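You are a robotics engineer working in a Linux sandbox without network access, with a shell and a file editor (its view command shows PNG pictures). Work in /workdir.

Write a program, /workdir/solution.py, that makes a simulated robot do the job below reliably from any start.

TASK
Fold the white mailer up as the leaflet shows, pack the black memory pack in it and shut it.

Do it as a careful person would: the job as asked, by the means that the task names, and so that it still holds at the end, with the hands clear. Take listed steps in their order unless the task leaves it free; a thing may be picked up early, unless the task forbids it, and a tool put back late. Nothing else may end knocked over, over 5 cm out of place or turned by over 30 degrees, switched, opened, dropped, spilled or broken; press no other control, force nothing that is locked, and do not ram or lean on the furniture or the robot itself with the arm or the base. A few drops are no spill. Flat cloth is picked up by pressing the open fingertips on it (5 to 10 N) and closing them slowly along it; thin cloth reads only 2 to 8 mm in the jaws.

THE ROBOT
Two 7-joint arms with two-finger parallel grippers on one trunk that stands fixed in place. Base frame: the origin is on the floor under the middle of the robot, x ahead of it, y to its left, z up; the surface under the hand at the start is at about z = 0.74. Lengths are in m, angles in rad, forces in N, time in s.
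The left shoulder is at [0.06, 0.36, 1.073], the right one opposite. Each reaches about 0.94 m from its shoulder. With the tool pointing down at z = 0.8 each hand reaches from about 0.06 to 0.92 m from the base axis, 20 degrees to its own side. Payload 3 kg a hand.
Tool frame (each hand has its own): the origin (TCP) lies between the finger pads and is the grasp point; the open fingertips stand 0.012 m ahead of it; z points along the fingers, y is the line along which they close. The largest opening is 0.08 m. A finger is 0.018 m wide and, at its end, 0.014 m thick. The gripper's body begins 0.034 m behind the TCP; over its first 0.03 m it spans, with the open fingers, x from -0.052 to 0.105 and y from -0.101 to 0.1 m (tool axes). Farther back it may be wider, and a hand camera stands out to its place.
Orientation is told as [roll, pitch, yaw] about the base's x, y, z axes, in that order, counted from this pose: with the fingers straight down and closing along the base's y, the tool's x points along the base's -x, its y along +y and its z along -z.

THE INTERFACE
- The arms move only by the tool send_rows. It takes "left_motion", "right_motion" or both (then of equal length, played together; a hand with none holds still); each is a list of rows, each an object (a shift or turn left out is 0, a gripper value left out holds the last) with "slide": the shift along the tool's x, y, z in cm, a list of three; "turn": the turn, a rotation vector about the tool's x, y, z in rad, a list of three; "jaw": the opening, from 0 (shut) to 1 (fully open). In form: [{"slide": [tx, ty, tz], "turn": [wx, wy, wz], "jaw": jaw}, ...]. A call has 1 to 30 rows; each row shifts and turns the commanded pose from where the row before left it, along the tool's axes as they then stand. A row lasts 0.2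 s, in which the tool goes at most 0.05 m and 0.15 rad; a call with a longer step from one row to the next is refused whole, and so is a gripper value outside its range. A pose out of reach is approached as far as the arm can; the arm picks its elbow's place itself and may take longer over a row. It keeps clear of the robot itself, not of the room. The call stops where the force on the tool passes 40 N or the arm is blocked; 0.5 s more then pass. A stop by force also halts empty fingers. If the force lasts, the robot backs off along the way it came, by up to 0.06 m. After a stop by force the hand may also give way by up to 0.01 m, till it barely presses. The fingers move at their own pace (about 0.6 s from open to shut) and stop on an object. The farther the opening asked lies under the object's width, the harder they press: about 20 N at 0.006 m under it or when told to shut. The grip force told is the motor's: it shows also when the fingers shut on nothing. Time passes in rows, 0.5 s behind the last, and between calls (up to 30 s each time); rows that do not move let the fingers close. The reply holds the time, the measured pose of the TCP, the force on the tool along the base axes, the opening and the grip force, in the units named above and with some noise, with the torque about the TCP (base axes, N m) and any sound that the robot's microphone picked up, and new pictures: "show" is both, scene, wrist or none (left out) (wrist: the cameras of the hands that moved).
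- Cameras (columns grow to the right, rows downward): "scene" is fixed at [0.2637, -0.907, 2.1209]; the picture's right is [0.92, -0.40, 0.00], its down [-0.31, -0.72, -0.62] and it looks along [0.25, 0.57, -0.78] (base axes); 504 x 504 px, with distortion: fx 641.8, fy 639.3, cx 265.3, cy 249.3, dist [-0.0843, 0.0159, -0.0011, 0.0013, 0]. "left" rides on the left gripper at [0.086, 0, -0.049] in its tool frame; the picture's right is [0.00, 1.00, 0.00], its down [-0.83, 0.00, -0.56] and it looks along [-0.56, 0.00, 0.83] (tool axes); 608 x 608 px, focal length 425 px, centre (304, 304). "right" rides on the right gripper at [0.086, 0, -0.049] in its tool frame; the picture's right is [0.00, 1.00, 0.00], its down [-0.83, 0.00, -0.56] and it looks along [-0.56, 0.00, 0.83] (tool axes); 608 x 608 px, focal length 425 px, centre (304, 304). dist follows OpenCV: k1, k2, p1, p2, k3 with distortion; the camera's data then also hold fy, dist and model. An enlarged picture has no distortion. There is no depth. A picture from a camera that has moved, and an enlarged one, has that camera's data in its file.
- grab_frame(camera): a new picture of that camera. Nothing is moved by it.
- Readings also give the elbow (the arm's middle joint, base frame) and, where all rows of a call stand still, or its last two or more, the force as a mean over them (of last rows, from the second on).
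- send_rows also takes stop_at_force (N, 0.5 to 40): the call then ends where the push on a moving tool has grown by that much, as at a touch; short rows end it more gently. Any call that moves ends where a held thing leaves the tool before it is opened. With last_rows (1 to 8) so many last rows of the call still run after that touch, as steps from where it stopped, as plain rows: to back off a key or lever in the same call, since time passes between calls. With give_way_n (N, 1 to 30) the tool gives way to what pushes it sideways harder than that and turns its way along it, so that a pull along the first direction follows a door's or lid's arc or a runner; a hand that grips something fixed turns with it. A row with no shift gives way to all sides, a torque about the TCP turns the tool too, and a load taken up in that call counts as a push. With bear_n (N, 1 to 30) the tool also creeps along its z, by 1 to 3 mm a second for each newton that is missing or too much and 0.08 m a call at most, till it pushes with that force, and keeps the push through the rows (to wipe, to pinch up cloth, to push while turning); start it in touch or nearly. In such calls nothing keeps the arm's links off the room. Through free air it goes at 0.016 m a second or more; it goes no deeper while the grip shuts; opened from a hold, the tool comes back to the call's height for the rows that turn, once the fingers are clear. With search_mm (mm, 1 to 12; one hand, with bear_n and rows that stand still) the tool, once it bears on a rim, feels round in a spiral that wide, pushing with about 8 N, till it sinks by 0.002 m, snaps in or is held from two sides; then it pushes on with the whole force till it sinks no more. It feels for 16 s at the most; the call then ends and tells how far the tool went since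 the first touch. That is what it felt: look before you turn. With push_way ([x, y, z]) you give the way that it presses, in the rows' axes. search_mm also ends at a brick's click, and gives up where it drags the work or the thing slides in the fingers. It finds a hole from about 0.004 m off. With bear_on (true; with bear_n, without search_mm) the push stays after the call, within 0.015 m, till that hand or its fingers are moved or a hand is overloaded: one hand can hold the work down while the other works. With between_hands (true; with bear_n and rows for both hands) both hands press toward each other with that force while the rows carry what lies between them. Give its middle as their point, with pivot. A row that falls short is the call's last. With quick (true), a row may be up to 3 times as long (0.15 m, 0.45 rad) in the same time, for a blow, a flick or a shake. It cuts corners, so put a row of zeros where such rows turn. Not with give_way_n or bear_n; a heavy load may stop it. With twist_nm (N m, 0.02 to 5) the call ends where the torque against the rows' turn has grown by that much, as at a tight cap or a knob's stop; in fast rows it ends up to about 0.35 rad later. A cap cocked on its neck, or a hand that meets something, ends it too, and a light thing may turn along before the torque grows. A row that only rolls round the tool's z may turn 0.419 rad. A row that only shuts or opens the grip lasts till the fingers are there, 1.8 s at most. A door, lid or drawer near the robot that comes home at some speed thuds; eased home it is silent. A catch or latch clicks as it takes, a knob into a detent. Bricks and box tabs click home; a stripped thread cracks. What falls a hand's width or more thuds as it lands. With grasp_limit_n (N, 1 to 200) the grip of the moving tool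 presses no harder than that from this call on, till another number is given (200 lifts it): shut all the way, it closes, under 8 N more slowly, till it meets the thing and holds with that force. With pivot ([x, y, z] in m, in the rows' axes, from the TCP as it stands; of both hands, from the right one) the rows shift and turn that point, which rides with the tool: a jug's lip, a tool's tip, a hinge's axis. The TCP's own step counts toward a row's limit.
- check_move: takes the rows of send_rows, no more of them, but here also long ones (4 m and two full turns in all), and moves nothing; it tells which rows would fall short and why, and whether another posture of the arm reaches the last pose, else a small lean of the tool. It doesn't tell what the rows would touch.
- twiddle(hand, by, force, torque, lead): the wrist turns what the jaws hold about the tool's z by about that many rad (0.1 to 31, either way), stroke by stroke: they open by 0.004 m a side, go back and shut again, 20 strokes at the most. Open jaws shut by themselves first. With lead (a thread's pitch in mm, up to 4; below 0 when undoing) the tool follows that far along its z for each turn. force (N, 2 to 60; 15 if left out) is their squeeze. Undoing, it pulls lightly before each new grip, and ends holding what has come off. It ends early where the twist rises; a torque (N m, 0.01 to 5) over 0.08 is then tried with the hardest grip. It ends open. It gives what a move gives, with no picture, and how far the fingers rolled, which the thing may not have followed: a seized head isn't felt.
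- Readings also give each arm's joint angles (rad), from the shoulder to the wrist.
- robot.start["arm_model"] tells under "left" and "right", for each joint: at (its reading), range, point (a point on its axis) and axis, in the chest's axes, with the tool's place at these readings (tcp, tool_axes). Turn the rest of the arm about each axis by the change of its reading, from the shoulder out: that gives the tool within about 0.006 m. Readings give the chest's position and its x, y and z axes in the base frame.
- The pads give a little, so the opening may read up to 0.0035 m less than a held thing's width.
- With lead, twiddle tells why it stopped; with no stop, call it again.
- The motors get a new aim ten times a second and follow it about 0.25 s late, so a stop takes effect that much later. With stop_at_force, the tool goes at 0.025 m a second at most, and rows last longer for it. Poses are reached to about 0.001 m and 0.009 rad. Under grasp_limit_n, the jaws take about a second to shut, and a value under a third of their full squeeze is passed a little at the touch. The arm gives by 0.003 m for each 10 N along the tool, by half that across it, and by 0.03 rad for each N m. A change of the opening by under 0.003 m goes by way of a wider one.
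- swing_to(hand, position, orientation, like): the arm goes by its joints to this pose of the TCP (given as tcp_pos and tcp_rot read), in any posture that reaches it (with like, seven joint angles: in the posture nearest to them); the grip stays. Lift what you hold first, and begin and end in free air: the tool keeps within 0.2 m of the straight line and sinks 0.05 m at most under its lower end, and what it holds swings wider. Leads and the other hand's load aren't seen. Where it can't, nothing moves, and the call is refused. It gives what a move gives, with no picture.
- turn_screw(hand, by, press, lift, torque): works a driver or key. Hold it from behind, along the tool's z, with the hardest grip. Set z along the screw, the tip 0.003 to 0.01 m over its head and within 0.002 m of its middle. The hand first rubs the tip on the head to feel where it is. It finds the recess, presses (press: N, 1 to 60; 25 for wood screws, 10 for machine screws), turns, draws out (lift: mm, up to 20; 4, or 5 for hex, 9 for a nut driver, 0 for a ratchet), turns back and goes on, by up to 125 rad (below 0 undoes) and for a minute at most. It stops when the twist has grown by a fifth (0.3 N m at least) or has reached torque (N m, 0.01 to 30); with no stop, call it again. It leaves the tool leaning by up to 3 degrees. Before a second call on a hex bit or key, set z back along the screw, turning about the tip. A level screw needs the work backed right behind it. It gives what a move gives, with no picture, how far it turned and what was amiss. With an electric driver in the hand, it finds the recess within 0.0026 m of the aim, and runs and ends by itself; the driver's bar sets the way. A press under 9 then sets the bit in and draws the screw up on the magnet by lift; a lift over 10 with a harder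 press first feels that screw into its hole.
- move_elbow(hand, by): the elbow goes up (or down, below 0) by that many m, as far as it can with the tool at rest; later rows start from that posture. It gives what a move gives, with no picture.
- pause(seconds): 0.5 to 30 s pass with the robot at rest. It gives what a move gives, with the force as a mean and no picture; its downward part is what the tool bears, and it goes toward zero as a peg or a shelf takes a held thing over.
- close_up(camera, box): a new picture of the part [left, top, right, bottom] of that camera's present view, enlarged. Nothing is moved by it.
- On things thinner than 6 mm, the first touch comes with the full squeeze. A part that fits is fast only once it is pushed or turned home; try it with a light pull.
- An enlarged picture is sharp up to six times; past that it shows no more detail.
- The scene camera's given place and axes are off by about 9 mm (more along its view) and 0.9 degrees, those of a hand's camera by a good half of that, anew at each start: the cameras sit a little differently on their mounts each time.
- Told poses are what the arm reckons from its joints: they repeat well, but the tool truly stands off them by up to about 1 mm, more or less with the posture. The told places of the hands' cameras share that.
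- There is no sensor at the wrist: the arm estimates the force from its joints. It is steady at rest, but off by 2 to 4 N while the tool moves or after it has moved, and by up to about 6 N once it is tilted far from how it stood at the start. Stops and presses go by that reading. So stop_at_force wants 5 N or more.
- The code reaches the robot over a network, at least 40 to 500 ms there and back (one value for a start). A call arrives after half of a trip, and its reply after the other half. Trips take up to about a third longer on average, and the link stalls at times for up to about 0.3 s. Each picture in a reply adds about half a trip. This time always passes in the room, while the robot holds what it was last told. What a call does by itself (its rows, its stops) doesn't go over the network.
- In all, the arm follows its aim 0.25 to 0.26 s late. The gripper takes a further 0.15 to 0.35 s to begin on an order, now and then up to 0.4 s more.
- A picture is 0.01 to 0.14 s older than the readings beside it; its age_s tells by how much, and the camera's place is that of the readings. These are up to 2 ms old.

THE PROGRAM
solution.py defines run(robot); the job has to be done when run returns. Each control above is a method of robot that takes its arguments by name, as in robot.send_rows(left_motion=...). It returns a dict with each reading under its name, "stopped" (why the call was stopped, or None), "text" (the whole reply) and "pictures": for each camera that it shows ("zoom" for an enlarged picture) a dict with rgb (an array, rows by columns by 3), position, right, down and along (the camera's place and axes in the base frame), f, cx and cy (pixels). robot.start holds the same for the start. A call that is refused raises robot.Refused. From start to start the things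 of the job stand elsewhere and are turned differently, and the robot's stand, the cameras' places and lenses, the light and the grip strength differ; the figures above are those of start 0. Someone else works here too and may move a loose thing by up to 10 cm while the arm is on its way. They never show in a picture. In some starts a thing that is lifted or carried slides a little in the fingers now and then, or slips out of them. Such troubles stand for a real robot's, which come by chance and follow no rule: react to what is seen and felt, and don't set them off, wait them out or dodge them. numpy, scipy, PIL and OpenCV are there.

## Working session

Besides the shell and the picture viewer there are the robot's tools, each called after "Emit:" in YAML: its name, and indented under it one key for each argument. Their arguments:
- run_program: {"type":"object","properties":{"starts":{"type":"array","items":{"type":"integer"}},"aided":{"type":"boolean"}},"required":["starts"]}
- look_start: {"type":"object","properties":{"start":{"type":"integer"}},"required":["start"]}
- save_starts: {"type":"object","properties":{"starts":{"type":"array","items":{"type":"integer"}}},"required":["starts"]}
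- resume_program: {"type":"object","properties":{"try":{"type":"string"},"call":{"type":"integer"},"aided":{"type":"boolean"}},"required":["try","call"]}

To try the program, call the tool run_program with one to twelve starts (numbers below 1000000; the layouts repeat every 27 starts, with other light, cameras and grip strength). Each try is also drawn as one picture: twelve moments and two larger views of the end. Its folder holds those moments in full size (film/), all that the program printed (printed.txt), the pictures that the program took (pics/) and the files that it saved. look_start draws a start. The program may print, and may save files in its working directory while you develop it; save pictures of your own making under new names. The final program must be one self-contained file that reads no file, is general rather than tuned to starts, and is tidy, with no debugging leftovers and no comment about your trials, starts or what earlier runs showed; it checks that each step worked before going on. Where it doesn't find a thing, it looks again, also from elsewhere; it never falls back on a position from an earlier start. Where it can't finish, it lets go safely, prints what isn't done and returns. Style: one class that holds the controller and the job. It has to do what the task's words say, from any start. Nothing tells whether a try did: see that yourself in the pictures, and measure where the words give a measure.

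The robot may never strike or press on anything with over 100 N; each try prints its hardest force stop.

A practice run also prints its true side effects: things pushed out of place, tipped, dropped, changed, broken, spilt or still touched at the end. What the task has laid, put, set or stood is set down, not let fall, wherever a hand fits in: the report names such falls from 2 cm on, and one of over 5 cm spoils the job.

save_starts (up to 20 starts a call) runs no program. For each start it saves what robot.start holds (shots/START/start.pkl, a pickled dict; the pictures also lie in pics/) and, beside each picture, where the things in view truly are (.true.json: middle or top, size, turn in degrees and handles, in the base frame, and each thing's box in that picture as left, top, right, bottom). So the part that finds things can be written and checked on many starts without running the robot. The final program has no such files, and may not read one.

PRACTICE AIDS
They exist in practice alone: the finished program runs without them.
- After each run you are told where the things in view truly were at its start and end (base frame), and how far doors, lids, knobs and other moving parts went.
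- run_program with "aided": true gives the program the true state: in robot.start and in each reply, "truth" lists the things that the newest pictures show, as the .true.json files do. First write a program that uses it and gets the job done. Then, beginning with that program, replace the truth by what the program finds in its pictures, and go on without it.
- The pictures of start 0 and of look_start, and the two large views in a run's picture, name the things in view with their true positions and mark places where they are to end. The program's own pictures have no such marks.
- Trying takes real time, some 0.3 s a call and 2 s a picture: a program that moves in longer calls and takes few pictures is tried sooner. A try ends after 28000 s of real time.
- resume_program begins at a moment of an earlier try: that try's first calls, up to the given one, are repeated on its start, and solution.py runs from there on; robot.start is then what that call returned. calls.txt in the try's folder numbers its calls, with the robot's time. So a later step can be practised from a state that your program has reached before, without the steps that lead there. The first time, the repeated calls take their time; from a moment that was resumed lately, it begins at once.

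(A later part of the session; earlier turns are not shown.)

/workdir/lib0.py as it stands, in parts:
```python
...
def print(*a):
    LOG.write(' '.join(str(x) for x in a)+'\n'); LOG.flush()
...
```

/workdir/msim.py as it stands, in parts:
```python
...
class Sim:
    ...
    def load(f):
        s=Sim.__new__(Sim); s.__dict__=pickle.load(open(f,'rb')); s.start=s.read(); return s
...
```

```bash
cd /workdir; cat lib1.py; cat steps.py; cat mk.sh; cat last.sh; tail -15 runs/030_start26/calls.txt
```

```text
import numpy as np
from scipy.spatial.transform import Rotation as Rot
R0=np.diag([-1.,1.,-1.])
np.set_printoptions(precision=4,suppress=True,linewidth=200)
def rot(axis,deg): return Rot.from_euler(axis,deg,degrees=True).as_matrix()
def T(p,R):
    M=np.eye(4); M[:3,:3]=R; M[:3,3]=p; return M
def tr(*p): return T(p,np.eye(3))
def sin(d): return np.sin(np.radians(d))
def cos(d): return np.cos(np.radians(d))
def interp(A,B,s):
    w=Rot.from_matrix(A[:3,:3].T@B[:3,:3]).as_rotvec()
    return T(A[:3,3]+(B[:3,3]-A[:3,3])*s, A[:3,:3]@Rot.from_rotvec(w*s).as_matrix())
def gap(A,B):
    return np.linalg.norm(A[:3,3]-B[:3,3]), Rot.from_matrix(A[:3,:3].T@B[:3,:3]).magnitude()
def hand(p,cam,lu=0,lv=0,at=(0,0,12.1)):
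    """box-frame pose (mm): tool point `at` lies at p, camera side toward cam, top of the hand leaning by lu,lv degrees toward +u,+v"""
    R=Rot.from_rotvec(np.radians([-lv,lu,0])).as_matrix()@rot('z',cam-180)@R0
    return T(np.array(p,float)-R@np.array(at,float),R)
def tips(a,b,lean,x=-8.7):
    """tip corners (tool x) of the -y finger at a and the +y finger at b; lean toward the camera"""
    a=np.array(a,float); b=np.array(b,float); y=(b-a)/np.linalg.norm(b-a)
    z=np.array([0,0,-1.]); z-=y*(z@y); z/=np.linalg.norm(z)
    R=np.c_[np.cross(y,z),y,z]@rot('y',-lean)
    return T((a+b)/2-R@[x,0,12.1],R)
def up(M,h): return tr(0,0,h)@M
class Rig:
    """poses in mm; A = the hand that works, B = the other; side=+1: A is the right hand; side=-1 mirrors everything"""
    def __init__(s,robot):
        s.r=robot; s.last=dict(robot.start); s.cmd={h:s.pose(h) for h in('left','right')}; s.th={}; s.n=0; s.fresh=set(); s.take(robot.start); s.n=0; s.side=1; s.model=type(robot).__name__=='Sim'; s.locate()
    def pose(s,h):
        return T(np.array(s.last[h+'_tcp_pos'])*1000,Rot.from_euler('xyz',s.last[h+'_tcp_rot']).as_matrix()@R0)
    def take(s,r):
        s.n+=1
        s.last.update({k:v for k,v in r.items() if k!='pictures'}); s.pics=r.get('pictures',{})
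        t=r.get('truth')
        if t:
            s.fresh=set()
            for x in (t['things'] if isinstance(t,dict) else t): s.th[x['name'].replace('white mailer ','')]=x; s.fresh.add(x['name'].replace('white mailer ',''))
        for l in r.get('text','').split('\n'):
            if any(w in l.lower() for w in('sound','click','thud','heard','short','out of reach','model')): print('   [%d] '%s.n+l[:250])
        return r
    def locate(s,cam=None):
        if cam: s.take(s.r.grab_frame(camera=cam))
        m=s.th['white mailer']; s.box=T([m['centre'][0]*1000,m['centre'][1]*1000,740],rot('z',m['yaw']))
    def h(s,k): return 'right' if (k=='A')==(s.side>0) else 'left'
    def world(s,M): return s.box@np.diag([s.side,1,1,1.])@M@np.diag([1,s.side,1,1.])
    def local(s,M): return np.diag([s.side,1,1,1.])@np.linalg.inv(s.box)@M@np.diag([1,s.side,1,1.])
    def at(s,k,p=(0,0,12.1)): return (s.local(s.pose(s.h(k)))@[*p,1])[:3]
    def aim(s,k): return s.local(s.cmd[s.h(k)])
    def f(s,k): return np.array(s.last[s.h(k)+'_force'])@s.box[:3,:3]*[s.side,1,1]
    def st(s,label,view=None):
        m=s.th['white mailer']; d=(np.r_[np.array(m['centre'][:2])*1000,740]-s.box[:3,3])@s.box[:3,:3]; ab=lambda k:''.join(w[0] for w in k.split())
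        print('[%d] %.0fs %s A%s F%s B%s F%s box d%s %.1f tilt %s | '%(s.n,s.last['clock'],label,s.at('A').round(0),s.f('A').round(0),s.at('B').round(0),s.f('B').round(0),d[:2].round(1),(m['yaw']-np.degrees(np.arctan2(s.box[1,0],s.box[0,0]))+180)%360-180,m['tilt'])+' '.join('%s %.0f'%(ab(k),s.th[k]['now']) for k in sorted(s.fresh) if 'now' in s.th[k] and abs(s.th[k]['now'])>0.9 and (not hasattr(s,'only') or any(o in k for o in s.only))))
        if s.model and view is not False: s.r.view(label=label,**(view or getattr(s,'vw',{})))
    def rows(s,h,poses,jaw):
        out=[]; A=s.cmd[h]
        for B in poses:
            D=np.linalg.inv(A)@B
            row={'slide':[float(x) for x in D[:3,3]/10],'turn':[float(x) for x in Rot.from_matrix(D[:3,:3]).as_rotvec()]}
            if jaw is not None: row['jaw']=float(jaw/80)
            out.append(row); A=B
        return out
    def go(s,A=None,B=None,step=40,turn=0.12,ja=None,jb=None,show=None,**kw):
        w={s.h(k):[s.world(M) for M in (p if isinstance(p,list) else [p])] for k,p in(('A',A),('B',B)) if p is not None}; jaw={s.h('A'):ja,s.h('B'):jb}
        N=max(len(p) for p in w.values())
        for h in w: w[h]=w[h]+[w[h][-1]]*(N-len(w[h]))
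        path={h:[] for h in w}; prev={h:s.cmd[h] for h in w}
        for i in range(N):
            n=max(1,max(int(np.ceil(max(gap(prev[h],w[h][i])[0]/step,gap(prev[h],w[h][i])[1]/turn)-1e-6)) for h in w))
            for h in w:
                path[h]+=[interp(prev[h],w[h][i],(k+1)/n) for k in range(n)]; prev[h]=w[h][i]
        n=len(next(iter(path.values())))
        for a in range(0,n,30):
            args={h+'_motion':s.rows(h,path[h][a:a+30],jaw[h]) for h in w}
            if show and a+30>=n: args['show']=show
            r=s.take(s.r.send_rows(**args,**kw))
            for h in w: s.cmd[h]=path[h][min(a+30,n)-1]
            if r['stopped'] or 'bear_n' in kw or 'out of reach' in r['text']:
                if r['stopped'] and not 'stop_at_force' in kw: print('   [%d] stopped:'%s.n,r['stopped'][:90])
                for h in w: s.cmd[h]=s.pose(h)
                if 'out of reach' in r['text'] or (r['stopped'] and 'stop_at_force' not in kw and 'left the tool' not in r['stopped']): s.st('FAIL'); raise RuntimeError('fell short')
                break
        return r
    def split(s,h,M):
        """lean (rotation vector) and the roll, counted through the wrist's free side"""
        z=-M[:3,2]; a=np.cross([0,0,1],z); w=a/max(np.linalg.norm(a),1e-9)*np.arccos(np.clip(z[2],-1,1))
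        x=Rot.from_rotvec(-w).apply(M[:3,0].copy()); m=1 if h=='right' else -1
        az=np.degrees(np.arctan2(m*M[1,3]+360,M[0,3]-60)); c=m*np.degrees(np.arctan2(x[1],x[0]))
        return np.r_[M[:3,3],np.degrees(w),m*((c-az-45)%360+az+45)]
    def travel(s,A=None,B=None,**kw):
        W={}
        P={k:[s.split(s.h(k),s.cmd[s.h(k)])]+[s.split(s.h(k),s.world(M)) for M in (p if isinstance(p,list) else [p])] for k,p in(('A',A),('B',B)) if p is not None}
        N=max(len(p) for p in P.values()); P={k:p+[p[-1]]*(N-len(p)) for k,p in P.items()}
        for i in range(N-1):
            n=int(max(1,*[np.ceil(max(np.linalg.norm((p[i+1]-p[i])[:3])/45,np.linalg.norm((p[i+1]-p[i])[3:])/7.5)) for p in P.values()]))
            for k,p in P.items():
                for q in np.linspace(p[i],p[i+1],n+1)[1:]: W.setdefault(k,[]).append(s.local(T(q[:3],Rot.from_rotvec(np.radians(q[3:6])).as_matrix()@rot('z',q[6]-180)@R0)))
        return s.go(**W,step=48,turn=0.148,**kw)
    def wait(s,t): return s.take(s.r.pause(seconds=t))
    def look(s,c): return s.take(s.r.grab_frame(camera=c if c=='scene' else s.h(c)))
    def grip(s,k,j,n=4,**kw): return s.go(**{k:[s.aim(k)]*n,'j'+k.lower():j},**kw)
    def press(s,k,M,force):
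        """come down on pose M (touching) and push with force, with no sideways load"""
        s.go(**{k:up(M,3)},step=20); f0=s.f(k); s.go(**{k:up(M,-force/2.4*0.7)},step=2)
        for i in range(2):
            d=s.f(k)-f0; s.go(**{k:tr(d[0]/5,d[1]/5,(d[2]-force)/2.6)@s.aim(k)},step=2)
def stepB(g):
    """front wall; A = left hand pushes"""
    g.side=-1; g.only=('front',); g.vw=dict(az=0,el=8,dist=0.4,at=(0,-0.03,0.1))
    H=hand([0,12,3],90,0,25,at=(8.7,0,12.1))
    W=lambda va,za,vb,zb,lean=0: tips([28,va,za],[-28,vb,zb],lean)
    g.travel(B=[tr(0,40,130)@H,up(H,40)],jb=80); g.travel(A=[tr(0,-30,130)@W(-120,0,-120,0),up(W(-120,0,-120,0),40)],ja=44)
    g.press('B',H,17); g.st('hold',False)
    g.go(A=[W(-116,8,-120,8),W(-114,1,-120,1.5)],step=10); g.go(A=W(-112,0.3,-120,1),step=1)
    g.go(A=W(-104.5,0,-111.5,1),step=1); g.st('touch',False)
    g.go(A=[W(-104.5+0.1*z,z,-112+0.1*z,1.2+z*0.1) for z in np.arange(1.5,9.1,1.5)],show=g.show); g.st('lift')
    g.go(A=[W(-103.5-k*0.2,9,-111+k*1.4,2.0) for k in range(1,7)],show=g.show); g.st('swap',False)
    def arc(t,l=20,inter=0,below=8):
        r=53-inter; v,z=-56.5-r*cos(t)+sin(t),1.5+r*sin(t)+cos(t); a=max(t,90-l)
        v+=below*cos(a); z-=below*sin(a)
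        return W(v,z,v,z,l)
    g.go(A=[arc(t,l,i) for t,l,i in((12,0,4.5),(20,5,4),(30,12,3),(45,20,1))],step=3,turn=0.04,show=g.show); g.st('45')
    g.go(A=[arc(t) for t in list(range(52,101,8))+list(range(92,35,-12))],step=12,show=g.show); g.st('100',False)
    H=hand([0,46,3],90,0,25,at=(8.7,0,12.1))
    g.go(B=[up(g.aim('B'),12),up(H,8)],step=20); g.press('B',H,15)
    g.go(A=[arc(t) for t in range(50,121,7)]+[arc(t,20-(t-120)/4) for t in np.linspace(124,g.topB,8)],step=8,show=g.show); g.st('150')
    g.wait(8)
    g.go(A=[arc(t,12,-2) for t in np.linspace(g.topB,85,8)]+[tr(0,-15,40)@arc(85,12)],step=15,show=g.show); g.st('free')
    g.go(B=up(g.aim('B'),60),step=20)
def pinch(g,u=-56,lean=22,z=26,push=0):
    """B takes the front wall"""
    H=lambda zz,du=0: hand([u+du,-58,zz],180,-lean,0)
    g.travel(B=[H(110,-25),H(70,-5)],jb=36); g.go(B=H(z),step=20); g.grip('B',0,5)
    if push: g.go(B=H(z-push/2.4),step=2)
def unpinch(g,to=None):
    g.grip('B',36,3); g.travel(B=[tr(-10,0,50)@g.aim('B'),tr(-40,0,100)@g.aim('B')]+([to] if to is not None else []))
def shift(g,x,y,yaw):
    """B holds the front wall and slides the mailer to a new place"""
    y0=np.degrees(np.arctan2(g.box[1,0],g.box[0,0])); d=(yaw-y0+180)%360-180; M=g.cmd[g.h('B')]; p0=g.box[:3,3]
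    g.go(B=[g.local(T(p0+(np.r_[x,y,740]-p0)*k,rot('z',y0+d*k))@np.linalg.inv(g.box)@M) for k in np.linspace(0,1,20)[1:]],step=20,turn=0.1,show=g.show); g.locate()
def holdflap(g):
    H=hand([-170,0,3],180,-20,0,at=(8.7,0,12.1))
    g.travel(B=[up(H,110),up(H,40)],jb=80); g.press('B',H,17)
def stepA(g):
    """back wall; A = right hand pushes, B holds the left flap"""
    g.side=1; g.only=('back','lid','tuck','front wall','outer'); g.vw=dict(az=0,el=8,dist=0.62,at=(0,0.06,0.15))
    W=lambda va,za,vb,zb,lean=0: tips([-28,va,za],[28,vb,zb],lean)
    g.travel(A=[up(W(280,0,280,0),120),up(W(280,0,280,0),50)],ja=44); holdflap(g)
    g.go(A=[W(275,8,277,8),W(272,1,277,1.5)],step=20); g.go(A=W(269,0.3,276,1),step=1)
    g.go(A=W(263,0,270,1),step=1); g.st('touch',False)
    g.go(A=[W(263-0.16*z,z,270-0.16*z,1.2+z*0.22) for z in np.arange(2.5,28,2.5)],show=g.show); g.st('lift',False)
    g.go(A=[W(258.5+k*0.3,27.5,265.5-k*1.5,7) for k in range(1,6)],show=g.show); g.st('swap')
    def arc(t,l,inter,below,r):
        v,z=56.5+r*cos(t)+1.5*sin(t),1.5+r*sin(t)-1.5*cos(t)
        return W(v,z,v,z,l)
    g.go(A=[W(258,8,258,8,0),W(254,10,254,10,14),W(250,14,250,14,27)],step=4,turn=0.07,show=g.show); g.st('lean')
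    g.go(A=[arc(t,27,0,0,194+t/10) for t in(7,12,18,25,33,42,51,60)],step=20,show=g.show); g.st('60',False)
    g.go(A=[arc(t,28,0,0,198) for t in range(68,101,8)],step=32,show=g.show); g.st('100')
    g.go(A=[arc(t,l,0,0,r) for t,r,l in((105,175,28),(109,140,27),(113,90,24),(118,42,21))],step=12,show=g.show); g.st('slid')
    g.go(A=[arc(t,20-(t-124)/4,0,0,42) for t in np.linspace(122,g.topA,10)],step=4,show=g.show); g.st('150')
    g.wait(8); g.look('A'); g.st('held',False)
    g.go(A=[arc(t,l,0,0,42) for t,l in((140,15),(120,25),(100,28),(85,28))]+[tr(0,45,0)@arc(85,28,0,0,42)],step=12,show=g.show); g.st('free')
    g.travel(A=[tr(60,20,50)@g.aim('A'),hand([260,100,130],20,10,0)]); g.st('off')
def stepC(g):
    """both ears on the worker's side, with the inner finger of the open hand"""
    g.only=('ear','front wall','back wall'); g.vw=dict(az=-25 if g.side>0 else -155,el=35,dist=0.5,at=(0.04*g.side,0,0.08))
    def E(sv,e,cam=-90,lean=0,r=38,z=22):
        off=1.5+9*abs(cos(e))+10*abs(sin(e))
        return hand([90+r*cos(e)+off*sin(e),sv*(56.5-r*sin(e)+off*cos(e))+2*(sv>0),z],cam,lean*cos(cam),lean*sin(cam),at=(0,50,12.1))
    g.travel(A=[up(E(-1,-40),90),E(-1,-40)],ja=80)
    g.go(A=[E(-1,e) for e in np.linspace(-25,g.topC,12)],step=15,show=g.show); g.st('front'); g.wait(6)
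    g.go(A=[E(-1,e) for e in(120,100,80,60)]+[E(1,10,-70,20,75,26),E(1,-40,-35,26,75,26),E(1,-40,-35,26,44,26)],step=25,show=g.show); g.st('behind')
    g.go(A=[E(1,e,c,l,r,z) for e,c,l,r,z in((-20,-37,26,42,26),(0,-40,26,42,26),(20,-50,25,42,26),(40,-65,22,41,25),(60,-80,18,40,24),(80,-90,14,38,22))],step=12,show=g.show); g.st('80')
    g.go(A=[E(1,e,-90,14) for e in np.linspace(95,g.topC,5)],step=10,show=g.show); g.st('back'); g.wait(6)
    g.go(A=[E(1,e,-90,14) for e in(120,100,80,60)]+[hand([215,-10,60],-90)],step=25,show=g.show); g.st('free')
def stepD1(g):
    """raise the side flap with the outer finger's pad"""
    g.only=('right','back wall') if g.side>0 else ('left','back wall'); g.vw=dict(az=-90,el=12,dist=0.36,at=(0.07*g.side,0,0.08))
    W=lambda ua,za,ub,zb,l=0,v=0: tips([ua,v,za],[ub,v-30,zb],l)
    g.travel(A=[W(235,70,240,70),W(218,12,224,12)],ja=18)
    g.go(A=[W(211,1.5,218,2)],step=20); g.go(A=[W(208,0.5,215,1.2),W(200.5,0.2,208.5,1.2)],step=1.5,show=g.show); g.st('touch',False)
    g.go(A=[W(200.5-0.25*z,z,208.5-0.25*z,1.2+0.12*z) for z in range(2,15,2)],show=g.show); g.st('lift')
    g.go(A=[W(197+0.4*k,14,205-1.4*k,3) for k in range(1,6)],show=g.show); g.st('swap',False)
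    def arc(t,r,l,v=0): u,z=93.2+r*cos(t),r*sin(t); return W(u,z,u,z,l,v)
    g.go(A=[arc(3,105,0),arc(6,103,10),arc(10,102,20),arc(18,100,25)],step=4,turn=0.07,show=g.show); g.st('18')
    g.go(A=[arc(30,99,27),arc(45,98,27,-3),arc(60,97,27,-10)],step=10,show=g.show); g.st('60')
    g.go(A=[arc(72,96,27,-16),arc(85,95,27,-20)],step=10,show=g.show); g.st('85'); g.wait(3)
    g.go(A=[arc(60,97,27,-16),arc(40,99,27,-16),arc(30,135,20,-16)],step=25,show=g.show); g.st('off')
def stepD2(g):
    """roll the inner wall over with the inner finger"""
    Q=lambda u,z,lu,gap=44,v=-4: hand([u,v,z],-90,lu,0,at=(0,gap/2,12.1))
    g.travel(A=[Q(225,85,10),Q(190,62,15)],ja=44)
    g.go(A=[Q(*p) for p in((170,66,17),(150,76,20),(125,86,20),(108,90,20))],step=8,show=g.show); g.st('90')
    g.go(A=[Q(*p) for p in((92,89,20),(78,84,20),(66,76,20))],step=5,show=g.show); g.st('140')
    g.go(A=[Q(*p) for p in((58,66,20),(54,56,20))],step=4,show=g.show); g.st('180')
    g.go(A=[Q(*p) for p in((53,44,15),(52,32,8))],step=4,show=g.show); g.st('210')
    g.go(A=[Q(*p) for p in((52,24,3),(52,17,0))],step=4,show=g.show); g.st('230')
    for gap in(34,24,16,11): g.go(A=[Q(95.2-gap,17,0,gap)]*2,ja=gap,step=3)
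    g.look('A'); g.st('gap'); print('opening',g.last[g.h('A')+'_opening'])
    for z in(12,8,4): g.go(A=[Q(84.2,z,0,11)]*2,step=3,show=g.show); g.st('down')
    g.go(A=[Q(84.2,6,0,11)]*4,ja=0,step=3,show=g.show); g.st('shut'); print('opening',g.last[g.h('A')+'_opening'])
    g.go(A=[Q(84.2,14,0,11)]*3,ja=40,show=g.show); g.st('open')
    g.go(A=[Q(84.8,70,0,10),Q(110,100,0,10,-20)],step=20,show=g.show); g.st('free')
Rig.show=None; Rig.topB=148; Rig.topA=162; Rig.topC=150
#!/bin/bash
# mk.sh 'python statements run with g=Rig(robot)'
cd /workdir
{ cat lib1.py steps.py; cat <<P
LOG=open('log.txt','w')
def print(*a):
    LOG.write(' '.join(str(x) for x in a)+'\n'); LOG.flush()
def run(robot):
    g=Rig(robot); Rig.show='wrist'
    try:
$(echo "$1" | sed 's/^/        /')
    except Exception as e:
        import traceback; print(traceback.format_exc()[-700:])
P
} > solution.py
python3 -c "import ast;ast.parse(open('/workdir/solution.py').read())"
d=$(ls -d /workdir/runs/* | sort -V | tail -1); echo $d; cat $d/log.txt 2>/dev/null | cut -c1-${1:-400}
82 229.7 s send_rows
83 232.3 s send_rows
84 234.8 s send_rows
85 236.9 s send_rows
86 238.7 s send_rows
87 240.3 s send_rows
88 242.4 s send_rows
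89 244.4 s send_rows
90 245.0 s grab_frame
91 246.8 s send_rows
92 249.3 s send_rows
93 251.2 s send_rows
94 253.3 s send_rows
95 255.1 s send_rows
96 257.6 s send_rows
```

```bash
cd /workdir; ls; ls runs | tail; cat mrun.py; cat solution.py | tail -30
```

```text
arm.py
ck
e1.py
e10.py
e10b.py
e2.py
e3.py
e4.py
e5.py
e6.py
e7.py
e8.py
e9.py
e9r.py
last.sh
lay.py
lib0.py
lib1.py
mk.sh
mont.py
mrun.py
msim.py
pics
rect.py
runs
shots
solution.py
start0
steps.py
t1.py
topv.py
v
021_start4
022_start4
023_start26
024_start26
025_start26
026_start26
027_start26
028_start26
029_start26
030_start26
"""python3 mrun.py from_ckpt|new to_ckpt step [step...]"""
import sys,time,os
from msim import Sim
exec(open('lib1.py').read()); exec(open('steps.py').read())
os.makedirs('ck',exist_ok=True); t=time.time()
s=Sim() if sys.argv[1]=='new' else Sim.load('ck/'+sys.argv[1])
g=Rig(s); g.cmd={h:T(M[:3,3]*1000,M[:3,:3]) for h,M in s.cmd.items()}; s.peak=0
try:
    for st in sys.argv[3:]: g.locate(); exec(st if '(' in st or '=' in st else 'step%s(g)'%st)
finally:
    s.sheet(); s.save('ck/'+sys.argv[2]); print('peak %.0f N, %.0f s'%(s.peak,time.time()-t))
    g.go(A=[arc(30,99,27),arc(45,98,27,-3),arc(60,97,27,-10)],step=10,show=g.show); g.st('60')
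    g.go(A=[arc(72,96,27,-16),arc(85,95,27,-20)],step=10,show=g.show); g.st('85'); g.wait(3)
    g.go(A=[arc(60,97,27,-16),arc(40,99,27,-16),arc(30,135,20,-16)],step=25,show=g.show); g.st('off')
def stepD2(g):
    """roll the inner wall over with the inner finger"""
    Q=lambda u,z,lu,gap=44,v=-4: hand([u,v,z],-90,lu,0,at=(0,gap/2,12.1))
    g.travel(A=[Q(225,85,10),Q(190,62,15)],ja=44)
    g.go(A=[Q(*p) for p in((170,66,17),(150,76,20),(125,86,20),(108,90,20))],step=8,show=g.show); g.st('90')
    g.go(A=[Q(*p) for p in((92,89,20),(78,84,20),(66,76,20))],step=5,show=g.show); g.st('140')
    g.go(A=[Q(*p) for p in((58,66,20),(54,56,20))],step=4,show=g.show); g.st('180')
    g.go(A=[Q(*p) for p in((53,44,15),(52,32,8))],step=4,show=g.show); g.st('210')
    g.go(A=[Q(*p) for p in((52,24,3),(52,17,0))],step=4,show=g.show); g.st('230')
    for gap in(34,24,16,11): g.go(A=[Q(95.2-gap,17,0,gap)]*2,ja=gap,step=3)
    g.look('A'); g.st('gap'); print('opening',g.last[g.h('A')+'_opening'])
    for z in(12,8,4): g.go(A=[Q(84.2,z,0,11)]*2,step=3,show=g.show); g.st('down')
    g.go(A=[Q(84.2,6,0,11)]*4,ja=0,step=3,show=g.show); g.st('shut'); print('opening',g.last[g.h('A')+'_opening'])
    g.go(A=[Q(84.2,14,0,11)]*3,ja=40,show=g.show); g.st('open')
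    g.go(A=[Q(84.8,70,0,10),Q(110,100,0,10,-20)],step=20,show=g.show); g.st('free')
Rig.show=None; Rig.topB=148; Rig.topA=162; Rig.topC=150
LOG=open('log.txt','w')
def print(*a):
    LOG.write(' '.join(str(x) for x in a)+'\n'); LOG.flush()
def run(robot):
    g=Rig(robot); Rig.show='wrist'
    try:
        Rig.show=None; stepA(g); g.look('scene'); g.st('A done')
        g.go(B=up(g.aim('B'),60),step=20); g.locate('scene'); g.travel(B=hand([-200,-80,130],180,-10,0)); pinch(g,-56,22); Rig.show='wrist'; shift(g,570,-190,-90); g.st('moved')
        g.go(B=up(g.aim('B'),-3),step=2); stepC(g); g.go(B=up(g.aim('B'),-3),step=2); Rig.show=None; stepD1(g); Rig.show='wrist'; stepD2(g)
    except Exception as e:
        import traceback; print(traceback.format_exc()[-700:])
```

```bash
cd /workdir; ./last.sh 300 | tail -32; ls runs/030_start26 runs/030_start26/pics | tail -70; cat shots/26/pics/000_scene.true.json | python3 -c "
import json,sys
d=json.load(sys.stdin)
for x in (d['things'] if isinstance(d,dict) else d): print(json.dumps(x)[:420])"
```

```text
[16] 119s 150 A[-1. 31. 25.] F[ 6.  9. 22.] B[-163.    0.    6.] F[-2. -3. 15.] box d[-0.7 -3.5] -1.0 tilt 0 | bw 142 fw 86 lbe -8 rbe -8 tf 1
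[18] 128s held A[-1. 28. 21.] F[ 4.  4. 16.] B[-163.    0.    6.] F[-1. -3. 15.] box d[-0.7 -3.5] -1.0 tilt 0 | bw 151 fw 86 lbe -37 rbe -37
[19] 132s free A[  0. 114.  40.] F[ 2. -1. -1.] B[-163.    0.    6.] F[-1. -3. 16.] box d[-0.7 -3.5] -1.0 tilt 0 | bw 89 fw 86 lbe -18 rbe -18
[20] 137s off A[260. 100. 130.] F[-1.  0. -0.] B[-163.    0.    6.] F[-1. -4. 17.] box d[-0.7 -3.5] -1.0 tilt 0 | bw 89 fw 86 lbe -18 rbe -18
[21] 137s A done A[260. 100. 130.] F[-1.  0. -0.] B[-163.    0.    6.] F[-1. -4. 17.] box d[-0.7 -3.5] -1.0 tilt 0 | bw 89 fw 86 lbe -18 rbe -18
[28] 152s moved A[ 234. -121.  130.] F[0. 0. 0.] B[-55. -56.  26.] F[-1. -1. -1.] box d[0. 0.] 0.0 tilt 0 | bw 82 fw 90 lbe -18
[31] 161s front A[114. -25.  22.] F[1. 2. 2.] B[-55. -56.  26.] F[-2. -1.  6.] box d[0. 1.] 0.0 tilt 0 | bw 82 fw 90 lbe -17 lfe -10 rbe -17 rfe 151
[33] 173s behind A[145. 140.  26.] F[ 4.  1. -2.] B[-55. -55.  26.] F[-4. -3.  6.] box d[-2.  4.] 2.0 tilt 1 | bw 81 fw 90 lbe -17 lfe -10 rbe -13
[34] 177s 80 A[160.  23.  23.] F[ 2. -0.  0.] B[-55. -55.  26.] F[-2.  0.  5.] box d[0. 2.] 1.0 tilt 0 | bw 88 fw 89 lbe -17 lfe -10 rbe 74 rfe 87
[35] 180s back A[113.  27.  23.] F[ 2. -1.  1.] B[-55. -55.  26.] F[-3. -2.  5.] box d[0. 2.] 1.0 tilt 0 | bw 86 fw 90 lbe -17 lfe -10 rbe 142 rfe 87
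[37] 189s free A[215. -10.  61.] F[-1.  1.  1.] B[-55. -56.  26.] F[-2. -2.  5.] box d[1. 1.] 0.0 tilt 0 | bw 84 fw 90 lbe -17 lfe -10 rbe 84
[41] 199s touch A[216. -12.   2.] F[12.  1.  1.] B[-55. -55.  26.] F[-5. -3. 11.] box d[0. 1.] 0.0 tilt 0 | bw 84 rbe 84
[42] 201s lift A[213. -11.  10.] F[7. 4. 2.] B[-56. -56.  25.] F[-7. -3. 14.] box d[-1.  1.] 0.0 tilt 0 | bw 84 rbe 84 riw 8 rwt 8
[43] 203s swap A[212. -15.  10.] F[14.  2.  3.] B[-56. -55.  25.] F[-7. -3. 14.] box d[-1.  1.] 0.0 tilt 0 | bw 84 rbe 84 riw 10 rwt 9
[44] 208s 18 A[196. -15.  28.] F[ 3.  0. -2.] B[-57. -55.  26.] F[-7. -2. 13.] box d[-2.  2.] 1.0 tilt 0 | bw 84 rbe 84 riw 11 row 12 rwt 12
[45] 210s 60 A[149. -25.  80.] F[ 1. -0. -0.] B[-56. -55.  25.] F[-6. -2. 13.] box d[-1.  2.] 0.0 tilt 1 | bw 84 rbe 84 riw 6 row 55 rwt 7
[46] 213s 85 A[108. -35.  91.] F[ 2. -1. -3.] B[-56. -55.  25.] F[-3. -2. 10.] box d[0. 2.] 0.0 tilt 0 | bw 83 rbe 88 riw 6 row 81 rwt 7
[48] 219s off A[217. -31.  65.] F[-2. -2. -2.] B[-55. -55.  25.] F[-3. -1. 11.] box d[0. 2.] 0.0 tilt 0 | bw 83 rbe 84 riw 1 row 44 rwt 1
[50] 226s 90 A[128.  -3.  83.] F[ 2. -1. -1.] B[-55. -55.  25.] F[-2. -0. 10.] box d[0. 2.] 0.0 tilt 0 | bw 83 rbe 89 rfe 89 riw 4 row 88 rwt 4
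[51] 230s 140 A[86. -4. 70.] F[ 3. -1.  3.] B[-55. -55.  25.] F[-1. -1. 10.] box d[0. 2.] 0.0 tilt 0 | bw 83 rbe 90 rfe 90 riw 12 row 90 rwt 47
[52] 232s 180 A[74. -4. 50.] F[ 1. -1.  3.] B[-55. -55.  25.] F[-2.  1.  8.] box d[0. 2.] 0.0 tilt 0 | bw 83 rbe 90 rfe 90 riw 12 row 90 rwt 79
[53] 235s 210 A[73. -2. 30.] F[1. 2. 3.] B[-55. -55.  25.] F[-1. -1.  9.] box d[0. 2.] 0.0 tilt 0 | bw 84 rbe 90 rfe 90 riw 32 row 90 rwt 91
[54] 237s 230 A[72. -3. 18.] F[-1. -1.  3.] B[-55. -55.  25.] F[-2. -1. 10.] box d[0. 2.] 0.0 tilt 0 | bw 85 rbe 90 rfe 90 riw 42 row 90 rwt 96
[59] 244s gap A[88. -4. 20.] F[-1. -2.  6.] B[-54. -55.  25.] F[-2. -0.  9.] box d[0. 2.] 0.0 tilt 0 | bw 86 rbe 90 rfe 90 riw 102 row 90 rwt 71
opening 0.0134
[60] 247s down A[89. -3. 16.] F[ 1. -1. 12.] B[-54. -55.  25.] F[-1. -1.  9.] box d[0. 2.] 0.0 tilt 0 | bw 86 rbe 90 rfe 90 riw 106 row 90 rwt 70
[61] 249s down A[89. -2. 12.] F[ 1.  1. 11.] B[-54. -55.  25.] F[-1.  1.  8.] box d[0. 2.] 0.0 tilt 0 | bw 86 rbe 90 rfe 90 riw 106 row 90 rwt 70
[62] 251s down A[89. -2. 12.] F[ 2. -4. 22.] B[-55. -55.  25.] F[-1.  1.  7.] box d[0. 2.] 0.0 tilt 0 | bw 86 rbe 90 rfe 90 riw 106 row 90 rwt 70
[63] 253s shut A[90. -2. 12.] F[ 3. -2. 16.] B[-55. -55.  25.] F[-3. -1. 10.] box d[0. 2.] 0.0 tilt 0 | bw 86 rbe 90 rfe 90 riw 107 row 90 rwt 73
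opening 0.009
[64] 255s open A[89. -4. 15.] F[ 2.  1. -0.] B[-55. -55.  24.] F[-2. -0.  9.] box d[0. 2.] 0.0 tilt 0 | bw 86 rbe 90 rfe 90 riw 102 row 90 rwt 77
[65] 258s free A[115. -19. 101.] F[-0. -1.  0.] B[-55. -55.  24.] F[-3. -0.  8.] box d[0. 2.] 0.0 tilt 0 | bw 86 rbe 90 rfe 90 riw 102 row 90 rwt 77
runs/030_start26:
calls.txt
film
film.png
log.txt
pics
printed.txt
solution.py

runs/030_start26/pics:
043_scene.json
043_scene.png
068_right.json
068_right.png
072_scene.json
072_scene.png
074_scene.json
074_scene.png
080_left.json
080_left.png
084_right.json
084_right.png
087_right.json
087_right.png
088_right.json
088_right.png
089_right.json
089_right.png
092_right.json
092_right.png
108_right.json
108_right.png
110_right.json
110_right.png
111_right.json
111_right.png
112_right.json
112_right.png
113_right.json
113_right.png
119_right.json
119_right.png
120_right.json
120_right.png
121_right.json
121_right.png
122_right.json
122_right.png
123_right.json
123_right.png
125_right.json
125_right.png
126_right.json
126_right.png
{"name": "white mailer", "centre": [0.594, -0.12, 0.741], "size": [0.186, 0.113, 0.003], "yaw": -178.0, "tilt": 0, "foot_top_z": [0.74, 0.743], "box": [206, 252, 315, 320]}
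{"name": "black memory pack", "centre": [0.563, 0.139, 0.753], "size": [0.088, 0.052, 0.026], "yaw": 50.0, "tilt": 0, "foot_top_z": [0.74, 0.766], "box": [186, 193, 221, 226]}
{"name": "white mailer inside", "top": [0.594, -0.124, 0.743], "size": [0.142, 0.086], "yaw": -178.0}
{"name": "microswitch", "centre": [0.545, 0.227, 0.745], "size": [0.035, 0.019, 0.01], "yaw": -97.0, "tilt": 0, "foot_top_z": [0.74, 0.75], "box": [182, 188, 191, 199]}
{"name": "white mailer right back ear", "centre": [0.482, -0.206, 0.741], "handles": [[0.463, -0.203, 0.741]], "moves": "turns", "axis": [-0.04, 1.0, 0.0], "pivot": [0.507, -0.207, 0.741], "now": 0.0, "shut_open": [90.0, 0.0], "box": [204, 321, 240, 345]}
{"name": "microswitch", "centre": [0.596, 0.227, 0.745], "size": [0.035, 0.019, 0.01], "yaw": -93.0, "tilt": 0, "foot_top_z": [0.74, 0.75], "box": [201, 183, 211, 194]}
{"name": "white mailer right lid wing", "centre": [0.499, -0.289, 0.741], "handles": [[0.483, -0.302, 0.741]], "moves": "turns", "axis": [-0.04, 1.0, 0.0], "pivot": [0.518, -0.286, 0.741], "now": 0.0, "shut_open": [90.0, 0.0], "box": [232, 340, 269, 388]}
{"name": "microswitch", "centre": [0.544, 0.296, 0.745], "size": [0.035, 0.019, 0.01], "yaw": -86.0, "tilt": 0, "foot_top_z": [0.74, 0.75], "box": [173, 173, 181, 180]}
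{"name": "white mailer back wall", "centre": [0.597, -0.203, 0.741], "moves": "turns", "axis": [-1.0, -0.04, 0.0], "pivot": [0.596, -0.176, 0.741], "now": -0.0, "shut_open": [90.0, 0.0], "box": [229, 288, 328, 341]}
{"name": "white mailer lid", "centre": [0.6, -0.284, 0.741], "moves": "turns", "axis": [-1.0, -0.04, 0.0], "pivot": [0.598, -0.229, 0.741], "now": -0.0, "shut_open": [90.0, 0.0], "box": [244, 308, 356, 388]}
{"name": "white mailer right outer wall", "centre": [0.474, -0.124, 0.741], "moves": "turns", "axis": [-0.04, 1.0, 0.0], "pivot": [0.501, -0.123, 0.741], "now": -0.0, "shut_open": [90.0, 0.0], "box": [180, 279, 228, 332]}
{"name": "microswitch", "centre": [0.596, 0.296, 0.745], "size": [0.035, 0.019, 0.01], "yaw": -81.0, "tilt": 0, "foot_top_z": [0.74, 0.75]}
{"name": "steel stick", "centre": [0.663, 0.286, 0.784], "size": [0.02, 0.02, 0.076], "yaw": -90.0, "tilt": 0, "foot_top_z": [0.746, 0.822]}
{"name": "white mailer right wall top", "centre": [0.444, -0.126, 0.741], "moves": "turns", "axis": [-0.04, 1.0, 0.0], "pivot": [0.448, -0.125, 0.741], "now": -0.0, "shut_open": [90.0, 0.0], "box": [178, 289, 200, 331]}
{"name": "white dust washer", "centre": [0.663, 0.212, 0.746], "size": [0.038, 0.038, 0.012], "yaw": 90.0, "tilt": 0, "foot_top_z": [0.74, 0.752]}
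{"name": "white mailer right inner wall", "centre": [0.415, -0.127, 0.741], "handles": [[0.397, -0.127, 0.741]], "moves": "turns", "axis": [-0.04, 1.0, 0.0], "pivot": [0.441, -0.126, 0.741], "now": -0.0, "shut_open": [90.0, 0.0], "box": [154, 290, 197, 339]}
```

```bash
cd /workdir; grep -i -v "send_rows$\|grab_frame$\|pause$" runs/030_start26/calls.txt | head; cat runs/030_start26/printed.txt | head -20
./mk.sh "print(robot.start['text'][:1500]); print([k for k in robot.start])
g.look('scene'); g.locate(); g.only=('right',); g.st('now')
P=lambda z,v=-4: hand([89.5,v,z],-90,0,0)
g.travel(A=[P(90),P(62)],ja=0)
for z in (56,54,52,50,48,46,44):
    r=g.go(A=[P(z)]*2,step=2,show='wrist'); g.st('press %d'%z); print('   ',r['text'][-300:].replace(chr(10),' | '))
g.go(A=P(90),step=20,show='wrist'); g.st('free')"
```

```text
(no output)
```

Emit:
resume_program:
  try: "030_start26"
  call: 96
  aided: true

```text
start 26: the program ran to its end; ended at 275 s after 10 calls; force stops 0; side effects: mailer front is still touched; picture: runs/031_start26/film.png
truly, at the start (base frame, m): white mailer middle [0.594, -0.12, 0.741], turned -178.0 degrees; black memory pack middle [0.563, 0.139, 0.753], turned 50.0 degrees; white mailer inside top [0.594, -0.124, 0.743], turned -178.0 degrees; microswitch middle [0.545, 0.227, 0.745], turned -97.0 degrees; white mailer right back ear middle [0.482, -0.206, 0.741], turned to 0.0 degrees (shut 90.0, open 0.0); microswitch middle [0.596, 0.227, 0.745], turned -93.0 degrees; white mailer right lid wing middle [0.499, -0.289, 0.741], turned to 0.0 degrees (shut 90.0, open 0.0); microswitch middle [0.544, 0.296, 0.745], turned -86.0 degrees; white mailer back wall middle [0.597, -0.203, 0.741], turned to -0.0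 degrees (shut 90.0, open 0.0); white mailer lid middle [0.6, -0.284, 0.741], turned to -0.0 degrees (shut 90.0, open 0.0); white mailer right outer wall middle [0.474, -0.124, 0.741], turned to -0.0 degrees (shut 90.0, open 0.0); microswitch middle [0.596, 0.296, 0.745], turned -81.0 degrees; steel stick middle [0.663, 0.286, 0.784], turned -90.0 degrees; white mailer right wall top middle [0.444, -0.126, 0.741], turned to -0.0 degrees (shut 90.0, open 0.0); white dust washer middle [0.663, 0.212, 0.746], turned 90.0 degrees; white mailer right inner wall middle [0.415, -0.127, 0.741], turned to -0.0 degrees (shut 90.0, open 0.0)
truly, at the end (base frame, m): white mailer middle [0.57, -0.19, 0.742], turned -90.0 degrees; white mailer inside top [0.574, -0.19, 0.743], turned -90.0 degrees; white mailer right wall top middle [0.57, -0.28, 0.795], turned to 90.1 degrees (shut 90.0, open 0.0); white mailer left front ear middle [0.509, -0.075, 0.767], turned to -9.5 degrees (shut 90.0, open 0.0); white mailer front wall middle [0.513, -0.19, 0.768], turned to 89.3 degrees (shut 90.0, open 0.0); white mailer right lid wing middle [0.634, -0.291, 0.85], turned to 0.4 degrees (shut 90.0, open 0.0); white mailer right inner wall middle [0.57, -0.276, 0.768], turned to 89.1 degrees (shut 90.0, open 0.0); white mailer right outer wall middle [0.57, -0.283, 0.768], turned to 89.4 degrees (shut 90.0, open 0.0); white mailer right front ear middle [0.538, -0.28, 0.767], turned to 89.5 degrees (shut 90.0, open 0.0); white mailer right back ear middle [0.603, -0.28, 0.768], turned to 89.4 degrees (shut 90.0, open 0.0); white mailer left outer wall middle [0.57, -0.07, 0.742], turned to 0.3 degrees (shut 90.0, open 0.0); white mailer lid middle [0.634, -0.189, 0.849], turned to 0.0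 degrees (shut 90.0, open 0.0); white mailer back wall middle [0.628, -0.189, 0.768], turned to 86.0 degrees (shut 90.0, open 0.0); white mailer left back ear middle [0.635, -0.076, 0.766], turned to -17.3 degrees (shut 90.0, open 0.0); white mailer tuck flap middle [0.639, -0.189, 0.927], turned to 0.8 degrees (shut 90.0, open 0.0); white dust washer middle [0.663, 0.212, 0.746], turned 90.0 degrees
truly, parts that move: white mailer right back ear turns from 90 (shut) to 0 (open) degrees: 0 at the start, -37.3 to 142.3 on the way, 89.4 at the end; white mailer right lid wing turns from 90 (shut) to 0 (open) degrees: 0 at the start, 0 to 0.6 on the way, 0.4 at the end; white mailer back wall turns from 90 (shut) to 0 (open) degrees: -0 at the start, -0 to 150.6 on the way, 86 at the end; white mailer lid turns from 90 (shut) to 0 (open) degrees: -0 at the start, -0.1 to 12.4 on the way, 0 at the end; white mailer right outer wall turns from 90 (shut) to 0 (open) degrees: -0 at the start, -0 to 90.5 on the way, 89.4 at the end; white mailer right wall top turns from 90 (shut) to 0 (open) degrees: -0 at the start, -0 to 98.6 on the way, 90.1 at the end; white mailer right inner wall turns from 90 (shut) to 0 (open) degrees: -0 at the start, -0 to 107.2 on the way, 89.1 at the end; white mailer front wall turns from 90 (shut) to 0 (open) degrees: 85.6 at the start, 85.5 to 90.5 on the way, 89.3 at the end
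```

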